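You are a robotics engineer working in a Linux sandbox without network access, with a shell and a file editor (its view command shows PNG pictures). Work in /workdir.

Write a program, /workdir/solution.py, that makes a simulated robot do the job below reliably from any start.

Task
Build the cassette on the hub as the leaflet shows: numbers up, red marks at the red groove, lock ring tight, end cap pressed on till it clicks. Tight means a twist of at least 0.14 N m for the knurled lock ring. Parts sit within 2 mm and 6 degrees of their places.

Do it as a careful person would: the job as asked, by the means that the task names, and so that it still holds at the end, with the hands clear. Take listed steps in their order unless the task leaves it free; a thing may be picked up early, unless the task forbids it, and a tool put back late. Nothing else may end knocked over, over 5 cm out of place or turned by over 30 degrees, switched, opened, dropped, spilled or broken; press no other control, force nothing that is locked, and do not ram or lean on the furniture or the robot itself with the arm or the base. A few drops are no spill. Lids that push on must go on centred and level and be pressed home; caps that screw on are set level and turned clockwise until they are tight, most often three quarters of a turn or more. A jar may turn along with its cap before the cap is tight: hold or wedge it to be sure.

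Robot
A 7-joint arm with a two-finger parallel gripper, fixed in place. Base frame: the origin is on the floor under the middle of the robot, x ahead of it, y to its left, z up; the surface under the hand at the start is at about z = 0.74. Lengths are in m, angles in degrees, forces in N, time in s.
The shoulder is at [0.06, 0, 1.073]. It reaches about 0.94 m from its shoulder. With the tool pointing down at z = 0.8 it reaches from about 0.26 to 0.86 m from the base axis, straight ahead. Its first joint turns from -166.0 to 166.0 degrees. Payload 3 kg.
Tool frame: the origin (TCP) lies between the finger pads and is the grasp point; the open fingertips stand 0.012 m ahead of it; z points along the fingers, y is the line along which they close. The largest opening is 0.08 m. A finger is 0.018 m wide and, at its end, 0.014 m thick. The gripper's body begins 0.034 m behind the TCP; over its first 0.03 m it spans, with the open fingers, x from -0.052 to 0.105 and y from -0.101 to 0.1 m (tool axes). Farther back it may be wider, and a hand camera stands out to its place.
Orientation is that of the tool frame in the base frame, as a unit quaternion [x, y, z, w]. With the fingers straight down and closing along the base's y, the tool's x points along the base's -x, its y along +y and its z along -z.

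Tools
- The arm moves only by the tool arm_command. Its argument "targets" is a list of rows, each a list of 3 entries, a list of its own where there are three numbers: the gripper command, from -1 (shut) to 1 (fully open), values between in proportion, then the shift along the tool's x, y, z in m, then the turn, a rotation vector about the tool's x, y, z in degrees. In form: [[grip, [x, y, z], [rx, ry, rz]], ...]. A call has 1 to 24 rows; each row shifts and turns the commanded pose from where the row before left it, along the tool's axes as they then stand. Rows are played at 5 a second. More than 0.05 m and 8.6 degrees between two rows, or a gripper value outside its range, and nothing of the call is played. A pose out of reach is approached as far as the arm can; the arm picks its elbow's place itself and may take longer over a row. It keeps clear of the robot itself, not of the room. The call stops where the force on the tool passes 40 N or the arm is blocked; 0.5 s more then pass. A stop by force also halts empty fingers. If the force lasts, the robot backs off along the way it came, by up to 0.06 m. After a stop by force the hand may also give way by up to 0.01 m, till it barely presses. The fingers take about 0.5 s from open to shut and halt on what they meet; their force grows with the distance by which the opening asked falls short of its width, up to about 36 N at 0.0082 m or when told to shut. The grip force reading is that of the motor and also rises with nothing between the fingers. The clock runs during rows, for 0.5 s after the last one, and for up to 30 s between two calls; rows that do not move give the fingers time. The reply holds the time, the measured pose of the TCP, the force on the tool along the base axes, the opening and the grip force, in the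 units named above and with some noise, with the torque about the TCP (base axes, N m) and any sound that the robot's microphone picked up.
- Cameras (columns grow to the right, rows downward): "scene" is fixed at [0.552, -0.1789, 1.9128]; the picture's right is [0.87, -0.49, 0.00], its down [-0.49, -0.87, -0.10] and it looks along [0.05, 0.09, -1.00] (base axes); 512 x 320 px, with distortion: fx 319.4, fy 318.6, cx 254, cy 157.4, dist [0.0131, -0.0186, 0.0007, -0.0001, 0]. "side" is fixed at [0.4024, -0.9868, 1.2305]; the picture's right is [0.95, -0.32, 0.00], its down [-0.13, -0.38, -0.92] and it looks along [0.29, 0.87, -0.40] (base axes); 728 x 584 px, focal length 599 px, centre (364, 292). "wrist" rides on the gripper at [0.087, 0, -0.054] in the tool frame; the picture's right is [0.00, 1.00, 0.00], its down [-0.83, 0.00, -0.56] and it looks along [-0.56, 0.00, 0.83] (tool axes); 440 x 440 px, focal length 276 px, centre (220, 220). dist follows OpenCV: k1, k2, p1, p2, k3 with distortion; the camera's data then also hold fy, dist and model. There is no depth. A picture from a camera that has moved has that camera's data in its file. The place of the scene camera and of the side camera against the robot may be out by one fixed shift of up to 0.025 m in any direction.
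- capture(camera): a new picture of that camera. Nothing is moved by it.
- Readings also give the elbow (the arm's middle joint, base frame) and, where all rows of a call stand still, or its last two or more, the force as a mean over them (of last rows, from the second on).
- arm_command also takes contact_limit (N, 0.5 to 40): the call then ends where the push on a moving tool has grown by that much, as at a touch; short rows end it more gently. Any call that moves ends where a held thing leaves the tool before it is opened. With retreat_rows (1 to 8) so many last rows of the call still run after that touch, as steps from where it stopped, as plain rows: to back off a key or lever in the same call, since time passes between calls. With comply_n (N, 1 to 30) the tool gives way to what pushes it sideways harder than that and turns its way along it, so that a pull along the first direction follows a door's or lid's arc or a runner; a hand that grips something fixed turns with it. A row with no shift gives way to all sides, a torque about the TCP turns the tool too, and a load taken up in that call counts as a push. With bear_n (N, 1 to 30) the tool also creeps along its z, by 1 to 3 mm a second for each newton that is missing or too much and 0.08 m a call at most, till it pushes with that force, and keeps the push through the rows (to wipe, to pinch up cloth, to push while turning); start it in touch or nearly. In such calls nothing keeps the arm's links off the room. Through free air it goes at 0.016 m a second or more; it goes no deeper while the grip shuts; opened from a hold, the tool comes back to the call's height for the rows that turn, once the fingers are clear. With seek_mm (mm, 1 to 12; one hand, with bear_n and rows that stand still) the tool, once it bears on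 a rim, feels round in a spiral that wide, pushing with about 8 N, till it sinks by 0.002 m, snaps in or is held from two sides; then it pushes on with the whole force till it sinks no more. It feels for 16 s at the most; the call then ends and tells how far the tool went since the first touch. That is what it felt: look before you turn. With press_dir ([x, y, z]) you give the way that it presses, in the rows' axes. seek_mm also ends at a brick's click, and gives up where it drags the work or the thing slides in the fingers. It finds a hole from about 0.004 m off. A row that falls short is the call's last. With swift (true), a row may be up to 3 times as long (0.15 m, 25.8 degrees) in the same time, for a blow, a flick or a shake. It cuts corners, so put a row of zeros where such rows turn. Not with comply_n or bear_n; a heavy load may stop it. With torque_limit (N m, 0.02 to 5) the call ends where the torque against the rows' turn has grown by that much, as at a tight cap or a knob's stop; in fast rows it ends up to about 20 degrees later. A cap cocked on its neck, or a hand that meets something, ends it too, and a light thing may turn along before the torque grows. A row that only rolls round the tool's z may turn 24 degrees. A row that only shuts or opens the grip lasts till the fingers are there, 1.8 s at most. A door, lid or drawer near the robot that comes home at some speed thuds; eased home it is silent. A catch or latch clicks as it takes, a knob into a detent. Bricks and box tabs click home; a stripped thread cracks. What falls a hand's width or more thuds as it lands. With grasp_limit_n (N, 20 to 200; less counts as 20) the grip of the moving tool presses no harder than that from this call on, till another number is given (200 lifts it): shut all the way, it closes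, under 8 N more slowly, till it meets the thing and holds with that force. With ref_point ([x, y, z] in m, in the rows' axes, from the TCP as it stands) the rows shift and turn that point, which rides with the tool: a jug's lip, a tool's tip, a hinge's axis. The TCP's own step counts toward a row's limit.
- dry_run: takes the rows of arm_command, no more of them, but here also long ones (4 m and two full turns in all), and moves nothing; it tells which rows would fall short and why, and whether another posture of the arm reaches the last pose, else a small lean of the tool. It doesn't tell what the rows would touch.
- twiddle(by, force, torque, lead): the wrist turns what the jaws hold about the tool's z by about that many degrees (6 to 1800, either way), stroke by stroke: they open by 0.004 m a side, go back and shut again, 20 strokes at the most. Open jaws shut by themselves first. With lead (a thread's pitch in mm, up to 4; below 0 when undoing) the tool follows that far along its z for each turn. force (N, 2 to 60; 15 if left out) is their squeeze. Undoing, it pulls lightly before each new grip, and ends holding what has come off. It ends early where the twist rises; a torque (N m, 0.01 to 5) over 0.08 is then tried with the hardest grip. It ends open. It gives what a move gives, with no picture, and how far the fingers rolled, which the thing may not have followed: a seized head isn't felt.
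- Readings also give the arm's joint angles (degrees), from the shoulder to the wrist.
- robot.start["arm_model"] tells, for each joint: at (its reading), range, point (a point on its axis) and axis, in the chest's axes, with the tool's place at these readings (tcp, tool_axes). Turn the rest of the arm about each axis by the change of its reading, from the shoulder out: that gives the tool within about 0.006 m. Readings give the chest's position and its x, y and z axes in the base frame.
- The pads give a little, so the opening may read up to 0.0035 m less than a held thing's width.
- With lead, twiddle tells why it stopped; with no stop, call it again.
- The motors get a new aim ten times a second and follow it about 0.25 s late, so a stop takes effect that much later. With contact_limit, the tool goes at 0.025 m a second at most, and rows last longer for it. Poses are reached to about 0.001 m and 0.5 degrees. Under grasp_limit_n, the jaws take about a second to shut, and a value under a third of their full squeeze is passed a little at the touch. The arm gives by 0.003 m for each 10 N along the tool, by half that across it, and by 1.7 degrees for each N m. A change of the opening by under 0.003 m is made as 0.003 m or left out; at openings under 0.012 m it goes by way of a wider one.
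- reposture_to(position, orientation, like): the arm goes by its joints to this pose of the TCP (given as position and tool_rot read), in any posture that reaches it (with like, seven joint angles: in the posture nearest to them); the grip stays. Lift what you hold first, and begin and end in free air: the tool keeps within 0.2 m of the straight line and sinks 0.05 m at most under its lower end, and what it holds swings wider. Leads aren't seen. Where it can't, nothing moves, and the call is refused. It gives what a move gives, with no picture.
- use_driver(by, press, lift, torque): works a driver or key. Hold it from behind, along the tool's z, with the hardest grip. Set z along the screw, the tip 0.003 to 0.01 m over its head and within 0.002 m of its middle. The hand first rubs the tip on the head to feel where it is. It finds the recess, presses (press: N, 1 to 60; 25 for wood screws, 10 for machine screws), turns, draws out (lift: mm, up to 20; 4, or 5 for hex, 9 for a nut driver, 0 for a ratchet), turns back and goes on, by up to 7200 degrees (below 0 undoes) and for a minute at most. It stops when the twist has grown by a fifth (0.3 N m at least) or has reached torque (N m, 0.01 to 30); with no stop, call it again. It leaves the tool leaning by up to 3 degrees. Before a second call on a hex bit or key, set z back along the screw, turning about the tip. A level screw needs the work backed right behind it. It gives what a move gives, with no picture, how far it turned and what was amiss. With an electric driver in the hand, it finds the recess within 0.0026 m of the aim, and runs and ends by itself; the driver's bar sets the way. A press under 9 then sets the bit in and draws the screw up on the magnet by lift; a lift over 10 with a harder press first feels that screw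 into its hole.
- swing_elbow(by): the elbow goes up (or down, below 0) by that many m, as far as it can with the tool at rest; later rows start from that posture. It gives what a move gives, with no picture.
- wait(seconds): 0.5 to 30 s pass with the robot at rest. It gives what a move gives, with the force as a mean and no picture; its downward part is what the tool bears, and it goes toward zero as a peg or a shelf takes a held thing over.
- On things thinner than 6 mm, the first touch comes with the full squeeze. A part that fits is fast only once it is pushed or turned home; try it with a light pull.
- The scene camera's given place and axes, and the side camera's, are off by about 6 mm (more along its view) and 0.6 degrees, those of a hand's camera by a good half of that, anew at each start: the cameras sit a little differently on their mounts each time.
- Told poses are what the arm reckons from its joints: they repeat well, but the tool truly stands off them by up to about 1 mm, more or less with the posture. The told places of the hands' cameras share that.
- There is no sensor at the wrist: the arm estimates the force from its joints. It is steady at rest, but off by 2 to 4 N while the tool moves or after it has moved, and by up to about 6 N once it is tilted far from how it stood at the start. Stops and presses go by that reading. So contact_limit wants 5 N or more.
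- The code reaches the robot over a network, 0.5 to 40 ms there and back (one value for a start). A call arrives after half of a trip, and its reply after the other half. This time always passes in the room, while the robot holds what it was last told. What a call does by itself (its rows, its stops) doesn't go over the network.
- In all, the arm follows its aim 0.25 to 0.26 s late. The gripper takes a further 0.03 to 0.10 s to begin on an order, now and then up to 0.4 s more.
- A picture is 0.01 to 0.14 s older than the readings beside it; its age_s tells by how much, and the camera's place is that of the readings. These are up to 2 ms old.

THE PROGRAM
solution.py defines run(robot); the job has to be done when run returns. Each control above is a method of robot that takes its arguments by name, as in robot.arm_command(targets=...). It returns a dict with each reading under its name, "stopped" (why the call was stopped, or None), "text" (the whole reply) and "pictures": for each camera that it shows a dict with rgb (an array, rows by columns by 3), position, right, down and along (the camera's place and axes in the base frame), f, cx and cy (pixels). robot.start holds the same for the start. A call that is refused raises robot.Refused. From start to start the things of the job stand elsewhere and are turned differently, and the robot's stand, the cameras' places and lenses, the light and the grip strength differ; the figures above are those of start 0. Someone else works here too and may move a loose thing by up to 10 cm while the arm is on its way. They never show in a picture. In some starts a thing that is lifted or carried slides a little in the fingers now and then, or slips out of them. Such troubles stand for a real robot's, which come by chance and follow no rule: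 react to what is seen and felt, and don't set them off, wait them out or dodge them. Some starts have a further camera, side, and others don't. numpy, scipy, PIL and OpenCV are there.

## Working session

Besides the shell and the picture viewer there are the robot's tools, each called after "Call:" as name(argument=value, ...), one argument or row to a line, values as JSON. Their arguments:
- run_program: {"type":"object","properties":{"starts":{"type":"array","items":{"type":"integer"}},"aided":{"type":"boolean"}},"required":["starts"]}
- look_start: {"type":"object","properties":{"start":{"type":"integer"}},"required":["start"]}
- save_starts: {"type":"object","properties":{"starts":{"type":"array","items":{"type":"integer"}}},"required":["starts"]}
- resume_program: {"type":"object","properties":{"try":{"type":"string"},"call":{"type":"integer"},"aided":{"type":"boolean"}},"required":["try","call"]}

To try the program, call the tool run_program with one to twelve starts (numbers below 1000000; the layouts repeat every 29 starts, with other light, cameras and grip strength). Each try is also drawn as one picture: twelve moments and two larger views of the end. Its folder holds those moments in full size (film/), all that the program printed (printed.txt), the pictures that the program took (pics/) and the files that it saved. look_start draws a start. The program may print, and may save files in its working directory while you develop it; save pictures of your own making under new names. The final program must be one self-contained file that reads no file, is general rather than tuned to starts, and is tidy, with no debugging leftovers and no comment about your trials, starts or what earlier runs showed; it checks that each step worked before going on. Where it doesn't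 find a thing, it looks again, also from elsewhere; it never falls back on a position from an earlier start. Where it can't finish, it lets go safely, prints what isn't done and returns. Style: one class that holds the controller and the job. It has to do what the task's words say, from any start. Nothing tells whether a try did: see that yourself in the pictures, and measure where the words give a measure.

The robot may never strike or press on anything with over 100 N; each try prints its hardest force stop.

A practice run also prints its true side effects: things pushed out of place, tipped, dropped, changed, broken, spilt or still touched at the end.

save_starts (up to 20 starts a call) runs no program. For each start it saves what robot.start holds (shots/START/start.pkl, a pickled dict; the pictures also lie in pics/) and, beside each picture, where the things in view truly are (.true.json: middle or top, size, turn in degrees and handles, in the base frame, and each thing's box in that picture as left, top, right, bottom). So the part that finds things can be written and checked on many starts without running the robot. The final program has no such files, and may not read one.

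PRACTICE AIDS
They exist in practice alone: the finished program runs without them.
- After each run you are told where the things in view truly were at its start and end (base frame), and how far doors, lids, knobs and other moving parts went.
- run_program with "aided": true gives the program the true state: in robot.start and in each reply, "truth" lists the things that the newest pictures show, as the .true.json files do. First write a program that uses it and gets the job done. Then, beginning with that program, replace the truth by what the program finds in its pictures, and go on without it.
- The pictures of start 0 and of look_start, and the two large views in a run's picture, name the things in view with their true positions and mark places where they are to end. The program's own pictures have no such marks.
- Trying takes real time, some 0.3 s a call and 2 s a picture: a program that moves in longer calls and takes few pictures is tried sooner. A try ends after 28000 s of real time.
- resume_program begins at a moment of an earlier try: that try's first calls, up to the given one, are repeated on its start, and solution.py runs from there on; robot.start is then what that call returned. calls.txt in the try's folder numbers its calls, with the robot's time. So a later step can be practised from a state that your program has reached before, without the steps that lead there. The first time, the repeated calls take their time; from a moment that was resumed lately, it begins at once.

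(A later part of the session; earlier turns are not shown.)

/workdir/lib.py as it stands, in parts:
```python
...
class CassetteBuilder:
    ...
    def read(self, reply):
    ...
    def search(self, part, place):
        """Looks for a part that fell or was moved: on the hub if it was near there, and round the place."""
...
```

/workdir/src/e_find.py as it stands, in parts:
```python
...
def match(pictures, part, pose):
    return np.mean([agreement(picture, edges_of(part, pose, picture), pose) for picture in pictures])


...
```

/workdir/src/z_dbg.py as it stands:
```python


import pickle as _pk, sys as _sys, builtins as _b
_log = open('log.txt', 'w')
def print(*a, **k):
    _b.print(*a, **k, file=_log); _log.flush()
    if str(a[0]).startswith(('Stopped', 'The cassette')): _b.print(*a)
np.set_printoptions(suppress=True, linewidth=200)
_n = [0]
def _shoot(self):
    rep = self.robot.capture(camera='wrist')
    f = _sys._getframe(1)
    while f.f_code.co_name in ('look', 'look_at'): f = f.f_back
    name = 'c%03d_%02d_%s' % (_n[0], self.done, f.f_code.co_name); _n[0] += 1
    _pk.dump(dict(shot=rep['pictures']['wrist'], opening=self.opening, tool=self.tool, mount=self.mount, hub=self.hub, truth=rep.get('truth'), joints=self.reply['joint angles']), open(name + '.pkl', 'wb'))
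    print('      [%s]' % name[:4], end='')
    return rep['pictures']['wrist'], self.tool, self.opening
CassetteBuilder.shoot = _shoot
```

Call:
run_program(
  starts=[15,24,25,26,27,28],
  aided=true,
)

```text
start 15: the program ran to its end; ended at 315 s after 246 calls; force stops 0; side effects: none; picture: runs/035_start15/film.png
truly, at the start (base frame, m): spoke guard middle [0.853, 0.219, 0.765], turned -77.0 degrees; gold shim middle [0.774, 0.118, 0.765], turned -77.0 degrees; thirty-two tooth sprocket middle [0.731, -0.388, 0.765], turned -124.0 degrees; black spacer middle [0.672, -0.048, 0.765], turned -77.0 degrees; twenty-nine tooth sprocket middle [0.899, 0.06, 0.765], turned -27.0 degrees; black spacer middle [0.656, 0.025, 0.765], turned -77.0 degrees; twenty-six tooth sprocket middle [0.749, -0.543, 0.765], turned -69.0 degrees; black spacer middle [0.505, -0.328, 0.765], turned -89.0 degrees; twenty-three tooth sprocket middle [0.761, 0.014, 0.765], turned -102.0 degrees; black spacer middle [0.506, -0.403, 0.765], turned -89.0 degrees; twenty tooth sprocket middle [0.619, -0.571, 0.765], turned -29.0 degrees; black spacer middle [0.508, -0.478, 0.765], turned -89.0 degrees; eighteen tooth sprocket middle [0.705, 0.216, 0.765], turned -47.0 degrees; black spacer middle [0.509, -0.553, 0.765], turned -89.0 degrees; sixteen tooth sprocket middle [0.594, -0.345, 0.765], turned -144.0 degrees; black spacer middle [0.624, 0.167, 0.765], turned -77.0 degrees
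truly, at the end (base frame, m): spoke guard middle [0.7, -0.15, 0.85], turned 1.0 degrees; gold shim middle [0.701, -0.15, 0.853], turned -11.0 degrees; thirty-two tooth sprocket middle [0.7, -0.15, 0.855], turned -90.0 degrees; black spacer middle [0.672, -0.048, 0.765], turned -77.0 degrees; twenty-nine tooth sprocket middle [0.899, 0.06, 0.765], turned -27.0 degrees; black spacer middle [0.656, 0.025, 0.765], turned -78.0 degrees; twenty-six tooth sprocket middle [0.749, -0.543, 0.765], turned -69.0 degrees; black spacer middle [0.505, -0.328, 0.765], turned -89.0 degrees; twenty-three tooth sprocket middle [0.761, 0.014, 0.765], turned -102.0 degrees; black spacer middle [0.506, -0.403, 0.765], turned -89.0 degrees; twenty tooth sprocket middle [0.619, -0.571, 0.765], turned -29.0 degrees; black spacer middle [0.508, -0.478, 0.765], turned -89.0 degrees; eighteen tooth sprocket middle [0.705, 0.216, 0.765], turned -47.0 degrees; black spacer middle [0.509, -0.553, 0.765], turned -89.0 degrees; sixteen tooth sprocket middle [0.594, -0.345, 0.765], turned -144.0 degrees; black spacer middle [0.683, 0.045, 0.762], turned -84.0 degrees
Stopped: the spacer did not go on. Not done: spacer, 29T sprocket, spacer, 26T sprocket, spacer, 23T sprocket, spacer, 20T sprocket, spacer, 18T sprocket, spacer, 16T sprocket, spacer, 14T sprocket, 12T sprocket, lock ring, end cap

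start 24: the program ran to its end; ended at 1037 s after 794 calls; force stops 0; side effects: none; picture: runs/035_start24/film.png
truly, at the start (base frame, m): spoke guard middle [0.729, 0.337, 0.765], turned -73.0 degrees; gold shim middle [0.657, 0.23, 0.765], turned -73.0 degrees; thirty-two tooth sprocket middle [0.709, -0.303, 0.765], turned -139.0 degrees; black spacer middle [0.569, 0.056, 0.765], turned -73.0 degrees; twenty-nine tooth sprocket middle [0.787, 0.182, 0.765], turned -23.0 degrees; black spacer middle [0.547, 0.128, 0.765], turned -73.0 degrees; twenty-six tooth sprocket middle [0.685, -0.456, 0.765], turned -84.0 degrees; black spacer middle [0.506, -0.185, 0.765], turned -104.0 degrees; twenty-three tooth sprocket middle [0.653, 0.125, 0.765], turned -98.0 degrees; black spacer middle [0.488, -0.258, 0.765], turned -104.0 degrees; twenty tooth sprocket middle [0.553, -0.449, 0.765], turned -44.0 degrees; black spacer middle [0.469, -0.33, 0.765], turned -104.0 degrees; eighteen tooth sprocket middle [0.581, 0.323, 0.765], turned -43.0 degrees; black spacer middle [0.451, -0.403, 0.765], turned -104.0 degrees; sixteen tooth sprocket middle [0.588, -0.225, 0.765], turned -159.0 degrees; black spacer middle [0.504, 0.267, 0.765], turned -73.0 degrees
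truly, at the end (base frame, m): spoke guard middle [0.6, -0.05, 0.85], turned 0.0 degrees; gold shim middle [0.601, -0.05, 0.853], turned 55.0 degrees; thirty-two tooth sprocket middle [0.6, -0.05, 0.855], turned -90.0 degrees; black spacer middle [0.599, -0.05, 0.861], turned -153.0 degrees; twenty-nine tooth sprocket middle [0.6, -0.05, 0.859], turned -90.0 degrees; black spacer middle [0.6, -0.051, 0.865], turned -113.0 degrees; twenty-six tooth sprocket middle [0.6, -0.05, 0.863], turned -90.0 degrees; black spacer middle [0.601, -0.05, 0.87], turned -33.0 degrees; twenty-three tooth sprocket middle [0.6, -0.05, 0.868], turned -90.0 degrees; black spacer middle [0.6, -0.051, 0.878], turned -109.0 degrees; twenty tooth sprocket middle [0.6, -0.05, 0.872], turned -90.0 degrees; black spacer middle [0.601, -0.051, 0.857], turned -47.0 degrees; eighteen tooth sprocket middle [0.6, -0.05, 0.876], turned -90.0 degrees; black spacer middle [0.601, -0.051, 0.874], turned -73.0 degrees; sixteen tooth sprocket middle [0.599, -0.05, 0.88], turned -90.0 degrees; black spacer middle [0.535, 0.239, 0.753], turned -87.0 degrees
Stopped: the spacer was not found. Not done: spacer, 14T sprocket, 12T sprocket, lock ring, end cap

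start 25: the program ran to its end; ended at 940 s after 592 calls; force stops 0; side effects: none; picture: runs/035_start25/film.png
truly, at the start (base frame, m): spoke guard middle [0.8, 0.24, 0.765], turned -91.0 degrees; gold shim middle [0.699, 0.161, 0.765], turned -91.0 degrees; thirty-two tooth sprocket middle [0.713, -0.256, 0.765], turned -109.0 degrees; black spacer middle [0.563, 0.022, 0.765], turned -91.0 degrees; twenty-nine tooth sprocket middle [0.808, 0.075, 0.765], turned -41.0 degrees; black spacer middle [0.564, 0.097, 0.765], turned -91.0 degrees; twenty-six tooth sprocket middle [0.769, -0.402, 0.765], turned -54.0 degrees; black spacer middle [0.479, -0.255, 0.765], turned -74.0 degrees; twenty-three tooth sprocket middle [0.663, 0.062, 0.765], turned -116.0 degrees; black spacer middle [0.499, -0.327, 0.765], turned -74.0 degrees; twenty tooth sprocket middle [0.651, -0.461, 0.765], turned -14.0 degrees; black spacer middle [0.52, -0.4, 0.765], turned -74.0 degrees; eighteen tooth sprocket middle [0.656, 0.272, 0.765], turned -61.0 degrees; black spacer middle [0.54, -0.472, 0.765], turned -74.0 degrees; sixteen tooth sprocket middle [0.57, -0.249, 0.765], turned -129.0 degrees; black spacer middle [0.565, 0.242, 0.765], turned -91.0 degrees
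truly, at the end (base frame, m): spoke guard middle [0.6, -0.1, 0.85], turned 0.0 degrees; gold shim middle [0.6, -0.099, 0.853], turned 60.0 degrees; thirty-two tooth sprocket middle [0.6, -0.1, 0.855], turned -90.0 degrees; black spacer middle [0.563, 0.022, 0.765], turned -91.0 degrees; twenty-nine tooth sprocket middle [0.6, -0.1, 0.859], turned -90.0 degrees; black spacer middle [0.599, -0.101, 0.861], turned -131.0 degrees; twenty-six tooth sprocket middle [0.6, -0.1, 0.863], turned -90.0 degrees; black spacer middle [0.479, -0.255, 0.765], turned -74.0 degrees; twenty-three tooth sprocket middle [0.632, -0.043, 0.771], turned 49.0 degrees; black spacer middle [0.499, -0.327, 0.765], turned -74.0 degrees; twenty tooth sprocket middle [0.651, -0.461, 0.765], turned -14.0 degrees; black spacer middle [0.6, -0.101, 0.857], turned -93.0 degrees; eighteen tooth sprocket middle [0.656, 0.272, 0.765], turned -61.0 degrees; black spacer middle [0.601, -0.1, 0.865], turned 5.0 degrees; sixteen tooth sprocket middle [0.57, -0.249, 0.765], turned -129.0 degrees; black spacer middle [0.565, 0.242, 0.765], turned -91.0 degrees
Stopped: the 23T sprocket did not go on. Not done: 23T sprocket, spacer, 20T sprocket, spacer, 18T sprocket, spacer, 16T sprocket, spacer, 14T sprocket, 12T sprocket, lock ring, end cap

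start 26: the program ran to its end; ended at 1323 s after 1009 calls; force stops 0; side effects: none; picture: runs/035_start26/film.png
truly, at the start (base frame, m): spoke guard middle [0.709, 0.202, 0.765], turned -100.0 degrees; gold shim middle [0.596, 0.14, 0.765], turned -100.0 degrees; thirty-two tooth sprocket middle [0.712, -0.354, 0.765], turned -117.0 degrees; black spacer middle [0.438, 0.026, 0.765], turned -100.0 degrees; twenty-nine tooth sprocket middle [0.689, 0.038, 0.765], turned -50.0 degrees; black spacer middle [0.452, 0.1, 0.765], turned -100.0 degrees; twenty-six tooth sprocket middle [0.75, -0.505, 0.765], turned -62.0 degrees; black spacer middle [0.481, -0.322, 0.765], turned -82.0 degrees; twenty-three tooth sprocket middle [0.544, 0.049, 0.765], turned -125.0 degrees; black spacer middle [0.491, -0.397, 0.765], turned -82.0 degrees; twenty tooth sprocket middle [0.624, -0.548, 0.765], turned -22.0 degrees; black spacer middle [0.502, -0.471, 0.765], turned -82.0 degrees; eighteen tooth sprocket middle [0.571, 0.257, 0.765], turned -70.0 degrees; black spacer middle [0.513, -0.545, 0.765], turned -82.0 degrees; sixteen tooth sprocket middle [0.572, -0.328, 0.765], turned -137.0 degrees; black spacer middle [0.477, 0.243, 0.765], turned -100.0 degrees
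truly, at the end (base frame, m): spoke guard middle [0.6, -0.15, 0.85], turned -180.0 degrees; gold shim middle [0.599, -0.15, 0.853], turned -141.0 degrees; thirty-two tooth sprocket middle [0.6, -0.15, 0.855], turned -90.0 degrees; black spacer middle [0.599, -0.151, 0.882], turned -115.0 degrees; twenty-nine tooth sprocket middle [0.6, -0.15, 0.859], turned -90.0 degrees; black spacer middle [0.6, -0.15, 0.878], turned 90.0 degrees; twenty-six tooth sprocket middle [0.6, -0.15, 0.863], turned -90.0 degrees; black spacer middle [0.601, -0.15, 0.861], turned -29.0 degrees; twenty-three tooth sprocket middle [0.6, -0.15, 0.868], turned -90.0 degrees; black spacer middle [0.6, -0.15, 0.857], turned -38.0 degrees; twenty tooth sprocket middle [0.6, -0.15, 0.872], turned -90.0 degrees; black spacer middle [0.6, -0.151, 0.87], turned -72.0 degrees; eighteen tooth sprocket middle [0.6, -0.15, 0.876], turned -90.0 degrees; black spacer middle [0.599, -0.15, 0.865], turned 172.0 degrees; sixteen tooth sprocket middle [0.599, -0.15, 0.88], turned -90.0 degrees; black spacer middle [0.599, -0.15, 0.874], turned 150.0 degrees
Stopped: the 12T sprocket did not go on. Not done: 12T sprocket, lock ring, end cap

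start 27: the program ran to its end; ended at 1326 s after 869 calls; force stops 0; side effects: gear cap on the floor; picture: runs/035_start27/film.png
truly, at the start (base frame, m): spoke guard middle [0.687, 0.268, 0.765], turned -91.0 degrees; gold shim middle [0.585, 0.19, 0.765], turned -91.0 degrees; thirty-two tooth sprocket middle [0.678, -0.312, 0.765], turned -127.0 degrees; black spacer middle [0.447, 0.054, 0.765], turned -91.0 degrees; twenty-nine tooth sprocket middle [0.693, 0.103, 0.765], turned -41.0 degrees; black spacer middle [0.449, 0.129, 0.765], turned -91.0 degrees; twenty-six tooth sprocket middle [0.687, -0.468, 0.765], turned -72.0 degrees; black spacer middle [0.456, -0.239, 0.765], turned -92.0 degrees; twenty-three tooth sprocket middle [0.548, 0.092, 0.765], turned -116.0 degrees; black spacer middle [0.453, -0.314, 0.765], turned -92.0 degrees; twenty tooth sprocket middle [0.556, -0.487, 0.765], turned -32.0 degrees; black spacer middle [0.45, -0.389, 0.765], turned -92.0 degrees; eighteen tooth sprocket middle [0.543, 0.302, 0.765], turned -61.0 degrees; black spacer middle [0.447, -0.464, 0.765], turned -92.0 degrees; sixteen tooth sprocket middle [0.544, -0.261, 0.765], turned -147.0 degrees; black spacer middle [0.453, 0.273, 0.765], turned -91.0 degrees
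truly, at the end (base frame, m): spoke guard middle [0.65, -0.1, 0.85], turned -60.0 degrees; gold shim middle [0.65, -0.101, 0.853], turned -120.0 degrees; thirty-two tooth sprocket middle [0.65, -0.1, 0.855], turned -90.0 degrees; black spacer middle [0.65, -0.099, 0.87], turned 90.0 degrees; twenty-nine tooth sprocket middle [0.65, -0.1, 0.859], turned -90.0 degrees; black spacer middle [0.649, -0.1, 0.861], turned -151.0 degrees; twenty-six tooth sprocket middle [0.65, -0.1, 0.863], turned -90.0 degrees; black spacer middle [0.651, -0.1, 0.878], turned -13.0 degrees; twenty-three tooth sprocket middle [0.65, -0.1, 0.868], turned -90.0 degrees; black spacer middle [0.651, -0.1, 0.857], turned -13.0 degrees; twenty tooth sprocket middle [0.65, -0.1, 0.872], turned -90.0 degrees; black spacer middle [0.651, -0.1, 0.865], turned -13.0 degrees; eighteen tooth sprocket middle [0.65, -0.1, 0.876], turned -91.0 degrees; black spacer middle [0.65, -0.1, 0.882], turned -33.0 degrees; sixteen tooth sprocket middle [0.649, -0.1, 0.88], turned -90.0 degrees; black spacer middle [0.649, -0.1, 0.874], turned -172.0 degrees
Stopped: the end cap was not found. Not done: end cap

start 28: the program ran to its end; ended at 393 s after 213 calls; force stops 0; side effects: none; picture: runs/035_start28/film.png
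truly, at the start (base frame, m): spoke guard middle [0.775, 0.346, 0.765], turned -78.0 degrees; gold shim middle [0.694, 0.246, 0.765], turned -78.0 degrees; thirty-two tooth sprocket middle [0.817, -0.263, 0.765], turned -129.0 degrees; black spacer middle [0.591, 0.082, 0.765], turned -78.0 degrees; twenty-nine tooth sprocket middle [0.819, 0.186, 0.765], turned -28.0 degrees; black spacer middle [0.575, 0.155, 0.765], turned -78.0 degrees; twenty-six tooth sprocket middle [0.821, -0.418, 0.765], turned -74.0 degrees; black spacer middle [0.596, -0.183, 0.765], turned -94.0 degrees; twenty-three tooth sprocket middle [0.68, 0.142, 0.765], turned -103.0 degrees; black spacer middle [0.591, -0.258, 0.765], turned -94.0 degrees; twenty tooth sprocket middle [0.69, -0.435, 0.765], turned -34.0 degrees; black spacer middle [0.586, -0.333, 0.765], turned -94.0 degrees; eighteen tooth sprocket middle [0.627, 0.345, 0.765], turned -48.0 degrees; black spacer middle [0.581, -0.408, 0.765], turned -94.0 degrees; sixteen tooth sprocket middle [0.684, -0.208, 0.765], turned -149.0 degrees; black spacer middle [0.546, 0.297, 0.765], turned -78.0 degrees
truly, at the end (base frame, m): spoke guard middle [0.65, -0.05, 0.85], turned 0.0 degrees; gold shim middle [0.65, -0.051, 0.853], turned -136.0 degrees; thirty-two tooth sprocket middle [0.65, -0.05, 0.855], turned -90.0 degrees; black spacer middle [0.591, 0.082, 0.765], turned -78.0 degrees; twenty-nine tooth sprocket middle [0.645, -0.05, 0.888], turned -88.0 degrees; black spacer middle [0.575, 0.155, 0.765], turned -78.0 degrees; twenty-six tooth sprocket middle [0.821, -0.418, 0.765], turned -74.0 degrees; black spacer middle [0.596, -0.183, 0.765], turned -94.0 degrees; twenty-three tooth sprocket middle [0.68, 0.142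, 0.765], turned -103.0 degrees; black spacer middle [0.651, -0.05, 0.857], turned -12.0 degrees; twenty tooth sprocket middle [0.69, -0.435, 0.765], turned -34.0 degrees; black spacer middle [0.586, -0.333, 0.765], turned -94.0 degrees; eighteen tooth sprocket middle [0.627, 0.345, 0.765], turned -48.0 degrees; black spacer middle [0.581, -0.408, 0.765], turned -94.0 degrees; sixteen tooth sprocket middle [0.684, -0.208, 0.765], turned -149.0 degrees; black spacer middle [0.546, 0.297, 0.765], turned -78.0 degrees
Stopped: the 29T sprocket was not found. Not done: 29T sprocket, spacer, 26T sprocket, spacer, 23T sprocket, spacer, 20T sprocket, spacer, 18T sprocket, spacer, 16T sprocket, spacer, 14T sprocket, 12T sprocket, lock ring, end cap
```

```bash
cd /workdir && cat > ev.py <<'E'
import re,sys,glob
# one line per part that had trouble
for f in sorted(sum([glob.glob(f'runs/{a}*/log.txt') for a in sys.argv[1].split(',')],[])):
    last=int(sys.argv[2]) if len(sys.argv)>2 else 99
    blocks=re.split(r'^\* ',open(f).read(),flags=re.M); out=[]
    for b in blocks:
        L=b.splitlines(); ev=[]; trouble=False
        for l in L[1:]:
            c=re.findall(r'\[c(\d+)\]',l); c='c%d '%int(c[-1]) if c else ''; t=re.sub(r'\s*\[c\d+\]','',l).strip(); t=re.sub(r'\s+',' ',t).replace('[ ','[').replace('. ',' ').replace('.]',']')
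            if t.startswith('INJECT'): ev.append('INJ'+re.search(r'\[.*?\]',t)[0]); trouble=True
            elif t.startswith('LOST') and not (ev and ev[-1].startswith('INJ')): ev.append('LOST'+re.search(r'\[.*?\]',t)[0]); trouble=True
            elif t.startswith('INSPECT') and trouble: e=c+'I'+t.split('->')[1].replace('lean ','l').replace('sc ','').replace(' True','').replace(' False','!'); ev.append(e)
            elif re.match('NOGRIP|NOTON|PUSH|PUTBACK|BLOCKED|not at|mark d|take f|no post|REFUSED|STAND|FLIP|DRAG',t): ev.append(c+t[:22].replace(' sprocket','')); trouble=True
            elif t.startswith('grip') and trouble: m=re.search(r'#(\d+)/(\d+).*pitch (\d+)',t); ev.append(('deep' if int(m[1])<int(m[2]) else 'shallow')+m[3])
            elif t.startswith('STOP') and not re.search('changed by as much|left the tool|twist at',t): ev.append(t[:60]); trouble=True
            elif t.startswith('Stopped'): ev.append('== '+t.split('.')[0][:45]); trouble=True
        dd=[]
        for e in ev:
            if not any(re.sub(r'[-\d.]','',e)==re.sub(r'[-\d.]','',x) for x in dd[-4:-2]) or len(dd)<7 or e.startswith('=='): dd.append(e)
        if trouble: out.append(f'{f[5:-8]} {L[0][:16].split()[0]}: '+' | '.join(dd[:14]+[x for x in dd[14:] if x.startswith('==')]))
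    print('\n'.join(out[-last:]))
E
python3 ev.py 035 | cut -c1-420
```

```text
035_start15 spoke: INJ[745 -95 956] | NOTON op 0.0 | c20 I [799 11.8 769.9] l2 0.93 | shallow30 | REFUSED it found no wa
035_start15 32T: INJ[700 -150 907] | c39 NOTON op 0.0
035_start15 spacer: INJ[681 42 972] | NOTON op 34.7 | c46 I [683.5 45.7 762.9] l23 0.86 | NOGRIP spacer 0 | c49 I [683.6 45.6 762.6] l22 0.87 | NOGRIP spacer 0 | c52 I [683.5 45.5 762.3] l22 0.87 | == Stopped: the spacer did not go on Not done: s
035_start24 [c000]: INJ[437 -51 975] | c17 I [423.7 -52.7 753 ] l1 0.87 | c20 I [661.6 -44.4 761.1] l0 0.90 | shallow42 | no posture | c26 I [661.4 -44.4 761 ] l0 0.90 | shallow42 | c32 I [661 -43.5 760.9] l0 0.90 | shallow42 | no posture | no posture | no posture | c50 I [660.6 -43.6 761.2] l0 0.90 | shallow42
035_start24 gold: INJ[656 231 783] | take failed op 34.4 | c65 I [656.3 234.1 761.9] l12 0.66 | NOGRIP gold shim 0 | c68 I [656.3 229.7 766 ] l1 0.83 | shallow30 | take failed op 34.4 | c73 I [660.8 241.2 762.9] l29 0.87
035_start24 spacer: INJ[600 -49 906] | c92 NOTON op 34.3
035_start24 29T: INJ[600 -49 905] | c98 NOTON op 0.0
035_start24 20T: INJ[604 -90 964] | NOTON op 0.0 | c142 I [596.1 -283 761.9] l12 0.81 | deep40
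035_start24 spacer: INJ[540 -268 970] | NOTON op 34.2 | c155 I [566.3 -265.9 762.3] l21 0.86 | deep30 | take failed op 34.0 | c160 I [563.5 -251.6 762.1] l23 0.85 | deep30
035_start24 18T: INJ[600 -49 898] | c172 NOTON op 66.6
035_start24 16T: c181 not at hover | c184 I [585.7 -228.3 766.8] l15 0.87 | deep30
035_start24 spacer: INJ[532 222 970] | NOTON op 34.2 | c202 I [580.7 -333.8 733.6] l26 0.27 | c211 I [421.7 -52 756.1] l20 0.39! | == Stopped: the spacer was not found Not done: s
035_start25 gold: INJ[698 160 785] | take failed op 35.0 | c26 I [698.9 161.4 768.3] l12 0.78 | deep30 | c31 I [698 162.2 767.1] l3 0.85 | shallow30
035_start25 32T: INJ[712 -257 815] | NOTON op 0.0 | c43 no posture | c44 I [706.9 -241.7 766 ] l12 0.89 | deep30 | LOST[708 -242 800] | take failed op 0.0 | no posture | c48 no posture | c49 I [710.1 -252 766.3] l12 0.91 | deep30
035_start25 spacer: INJ[518 -399 795] | take failed op 34.3 | c61 I [516.5 -407.3 765.2] l21 0.85 | shallow30 | take failed op 33.9 | c66 I [510.2 -407.7 764.4] l29 0.93 | shallow30
035_start25 26T: INJ[599 -100 906] | c102 NOTON op 0.0 | c106 I [599.7 -101.8 892.1] l21 0.60 | deep30 | c116 I [599.9 -101.8 891.5] l5 0.66 | deep30
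035_start25 23T: INJ[630 -54 970] | NOTON op 0.0 | c136 I [631.5 -43.3 770.3] l21 0.54 | NOGRIP 23T 0 | c139 I [631.2 -43.5 771.1] l22 0.56 | NOGRIP 23T 0 | c142 I [631.1 -43.2 772.1] l23 0.57 | == Stopped: the 23T sprocket did not go on Not d
035_start26 spacer: LOST[544 -298 966] | NOTON op 34.4 | c47 I [423.4 -299.5 749.5] l19 0.70 | deep30 | INJ[423 -300 762] | take failed op 34.0 | c52 I [427.5 -297.2 749.8] l18 0.73
035_start26 26T: INJ[749 -505 831] | NOTON op 0.0 | c79 I [747.5 -509 767.6] l9 0.95 | deep30
035_start26 spacer: INJ[601 -150 910] | c91 NOTON op 34.0 | c95 I [603.3 -150.3 886.5] l31 0.67 | deep30
035_start26 23T: INJ[567 -17 967] | NOTON op 0.0 | c108 I [565.9 -18.2 753.7] l0 0.80 | shallow30
035_start26 20T: BLOCKED [0.3 -0.5 0.4]
035_start26 spacer: INJ[486 71 975] | NOTON op 34.7 | c151 I [488 91.6 760.7] l17 0.93 | deep30
035_start26 16T: INJ[600 -150 902] | c163 NOTON op 58.9
035_start26 spacer: INJ[438 27 851] | NOTON op 33.7 | c170 I [431.8 39.4 763.4] l29 0.86 | deep30 | LOST[600 -150 916] | NOTON op 34.6
035_start26 14T: INJ[600 -150 906] | c179 NOTON op 51.1 | c183 I [599.7 -150.8 893 ] l7 0.63 | deep30 | BLOCKED [0.1 -0.5 2.9] | BLOCKED [-0.2 -0.8 2.8 | BLOCKED [0.4 0.1 3.1] | BLOCKED [-0.1 -0.5 3.3 | NOTON op 58.1 | PUTBACK | c203 I [598.5 -150.8 894.7] l9 0.66 | deep30 | BLOCKED [-0 -1 2.8] | BLOCKED [0.2 -1 2.8]
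035_start26 12T: INJ[608 -174 971] | NOTON op 43.4 | c261 I [603.7 -147.2 890.9] l16 0.26 | c264 I [585.9 -231 746.5] l8 0.91 | NOGRIP 12T 0 | c267 I [585.8 -231 745.9] l8 0.92 | NOGRIP 12T 0 | == Stopped: the 12T sprocket did not go on Not d
035_start27 gold: INJ[650 -101 902] | c32 NOTON op 34.2
035_start27 32T: INJ[650 -100 900] | c38 NOTON op 0.0
035_start27 spacer: INJ[650 -101 927] | NOTON op 34.4
035_start27 29T: INJ[693 67 969] | NOTON op 0.0 | c49 I [683.9 61.5 761.3] l10 0.88 | shallow43
035_start27 26T: INJ[684 -193 967] | NOTON op 0.0 | c69 I [678.6 -178.6 761.2] l8 0.84 | deep30 | LOST[679 -178 956] | NOTON op 0.0 | c74 no posture | c75 I [764.8 -162.4 741.6] l0 0.92 | shallow43
035_start27 23T: INJ[650 -101 910] | c94 NOTON op 0.0 | c98 I [647.1 -95.5 888.8] l29 0.79 | deep30
035_start27 spacer: INJ[631 -77 975] | NOTON op 34.2 | c111 I [478.9 4.6 748.7] l18 0.70 | deep30
035_start27 20T: BLOCKED [-0.3 -0.8 0.6
035_start27 16T: BLOCKED [-0.3 -0.3 1.3
035_start27 spacer: INJ[650 -101 898] | c162 NOTON op 34.4
035_start27 14T: INJ[584 94 971] | NOTON op 51.4 | c169 I [654.6 -98.1 874.8] l12 0.30 | c171 I [572.1 83.3 764.4] l21 0.58 | deep30
035_start27 lock: c190 not at hover | no posture | c193 I [533.1 -128 752.8] l0 0.84 | shallow20 | INJ[642 -104 976] | c198 I [652.5 -100.3 892.5] l27 0.44! | c201 I [696.7 -201.1 758.4] l36 0.80
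035_start27 end: INJ[616 -87 984] | c214 I [648.1 -99.2 908.1] l16 0.55! | == Stopped: the end cap was not found Not done: 
035_start28 29T: INJ[650 -50 904] | c47 NOTON op 0.0 | c51 I [641.6 -49.8 895.3] l22 0.27 | == Stopped: the 29T sprocket was not found Not d
```

```bash
cd /workdir; ls; wc -l src/*; cat mk.py; cat inj.sh; cat src/inject.txt
```

```text
an1.py
an2.py
an3.py
an4.py
ba0.py
ba1.py
ba2.py
base.py
base2.py
base3.py
base4.py
cal0.npy
cal0_0.npy
cal0_1.npy
dbg.py
drops.py
ed.py
ev.py
ev1.py
fing.py
fing2.py
fit0.py
hub0.py
hub1.py
ik1.py
inj.sh
lib.py
m_.py
mk.py
pics
runs
shots
solution.py
src
st.py
start0
sv.py
t.py
t1.py
t2.py
t3.py
tmp
tv1.py
tv2.py
tv3.py
tv4.py
util.py
vw.py
   73 src/a_geo.py
  138 src/b_pic.py
  103 src/c_out.py
   92 src/d_parts.py
  167 src/e_find.py
   65 src/f_arm.py
  642 src/g_job.py
   43 src/inject.txt
   18 src/z_dbg.py
 1341 total
import sys,glob,re
final=len(sys.argv)>1 and sys.argv[1]=='final'
s=''.join(open(f).read() for f in sorted(glob.glob('/workdir/src/[a-y]_*.py')))
if final:
    s=''.join(l for l in s.splitlines(True) if not l.rstrip().endswith('#D')).replace('Refused as e:','Refused:')
else: 
    open('/workdir/lib.py','w').write(s); s+=open('/workdir/src/z_dbg.py').read()
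open('/workdir/solution.py','w').write(s); compile(s,'s','exec'); print(len(s.splitlines()),'lines')
#!/bin/sh
# usage: inj.sh seed 'rate lambda' 'when list'
cd /workdir && python3 mk.py && printf '\nSEED = %s\nRATE = lambda part: %s\nWHEN = %s\n' "$1" "$2" "$3" >> solution.py && cat src/inject.txt >> solution.py && python3 -c "compile(open('solution.py').read(),'s','exec')"


# practice only: let parts fall at random moments of their carry
_rng = np.random.default_rng(SEED)
_plan = {}
def _due(self):
    if not self.load: return False
    key = (self.done, self.load.part.name)
    if key not in _plan:
        _plan[key] = int(_rng.choice(WHEN)) if _rng.random() < RATE(self.load.part) else -1
    _plan[key] -= 1
    return _plan[key] == -1 and not _plan.__setitem__(key, -5)
def _drop(self):
    part = self.load.part
    c = (self.tool @ self.load.pose)[:3, 3]
    v = _rng.normal(size=2) * (0.5 if c[2] < 935 and self.from_hub(c) < 30 else 2.5 if c[2] < 800 else 6)
    way = (self.aim[:3, :3].T @ np.r_[v, 0]).round(1)
    print('    INJECT', part.name, c.round(), v.round(1))
    g = min(1.0, (part.width + 4) / 40 - 1)
    self.robot.arm_command(targets=[[float(np.clip(self.asked / 40 - 1, -1, 1)), (way / 1000).tolist(), [0, 0, 0]]] + [[g, (way / 1000).tolist(), [0, 0, 0]]] * 2 + [[g, [0, 0, 0], [0, 0, 0]]] * 2)
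    self.aim = self.aim @ shift(*3 * way)
    self.play([[[0, 0, 0], [0, 0, 0]]] * 3)
_move, _hop = CassetteBuilder.move, CassetteBuilder.hop
def _mv(self, *goals, **k):
    if len(goals) == 1 and _due(self):
        _move(self, between(self.aim, goals[0], norm((goals[0] - self.aim)[:3, 3]) / 9.99 + 1e-3, 90)[:int(_rng.integers(1, 10))][-1], **k)
        if self.load: _drop(self)
        return self.load is not None
    return _move(self, *goals, **k)
def _hp(self, goal, joints):
    if _due(self):
        j = np.array(self.reply['joint angles']); j = j + (joints - j) * _rng.uniform(0.1, 0.95)
        via = forward(self.arm, j)[0]
        _hop(self, at_height(via, max(via[2, 3], TRAVEL)), j)
        if self.load: _drop(self)
        return False
    return _hop(self, goal, joints)
CassetteBuilder.move, CassetteBuilder.hop = _mv, _hp
_run = run
def run(robot):
    global _rng
    _rng = np.random.default_rng([SEED, int(robot.start['pictures']['wrist']['rgb'].sum())])
    _run(robot)
```

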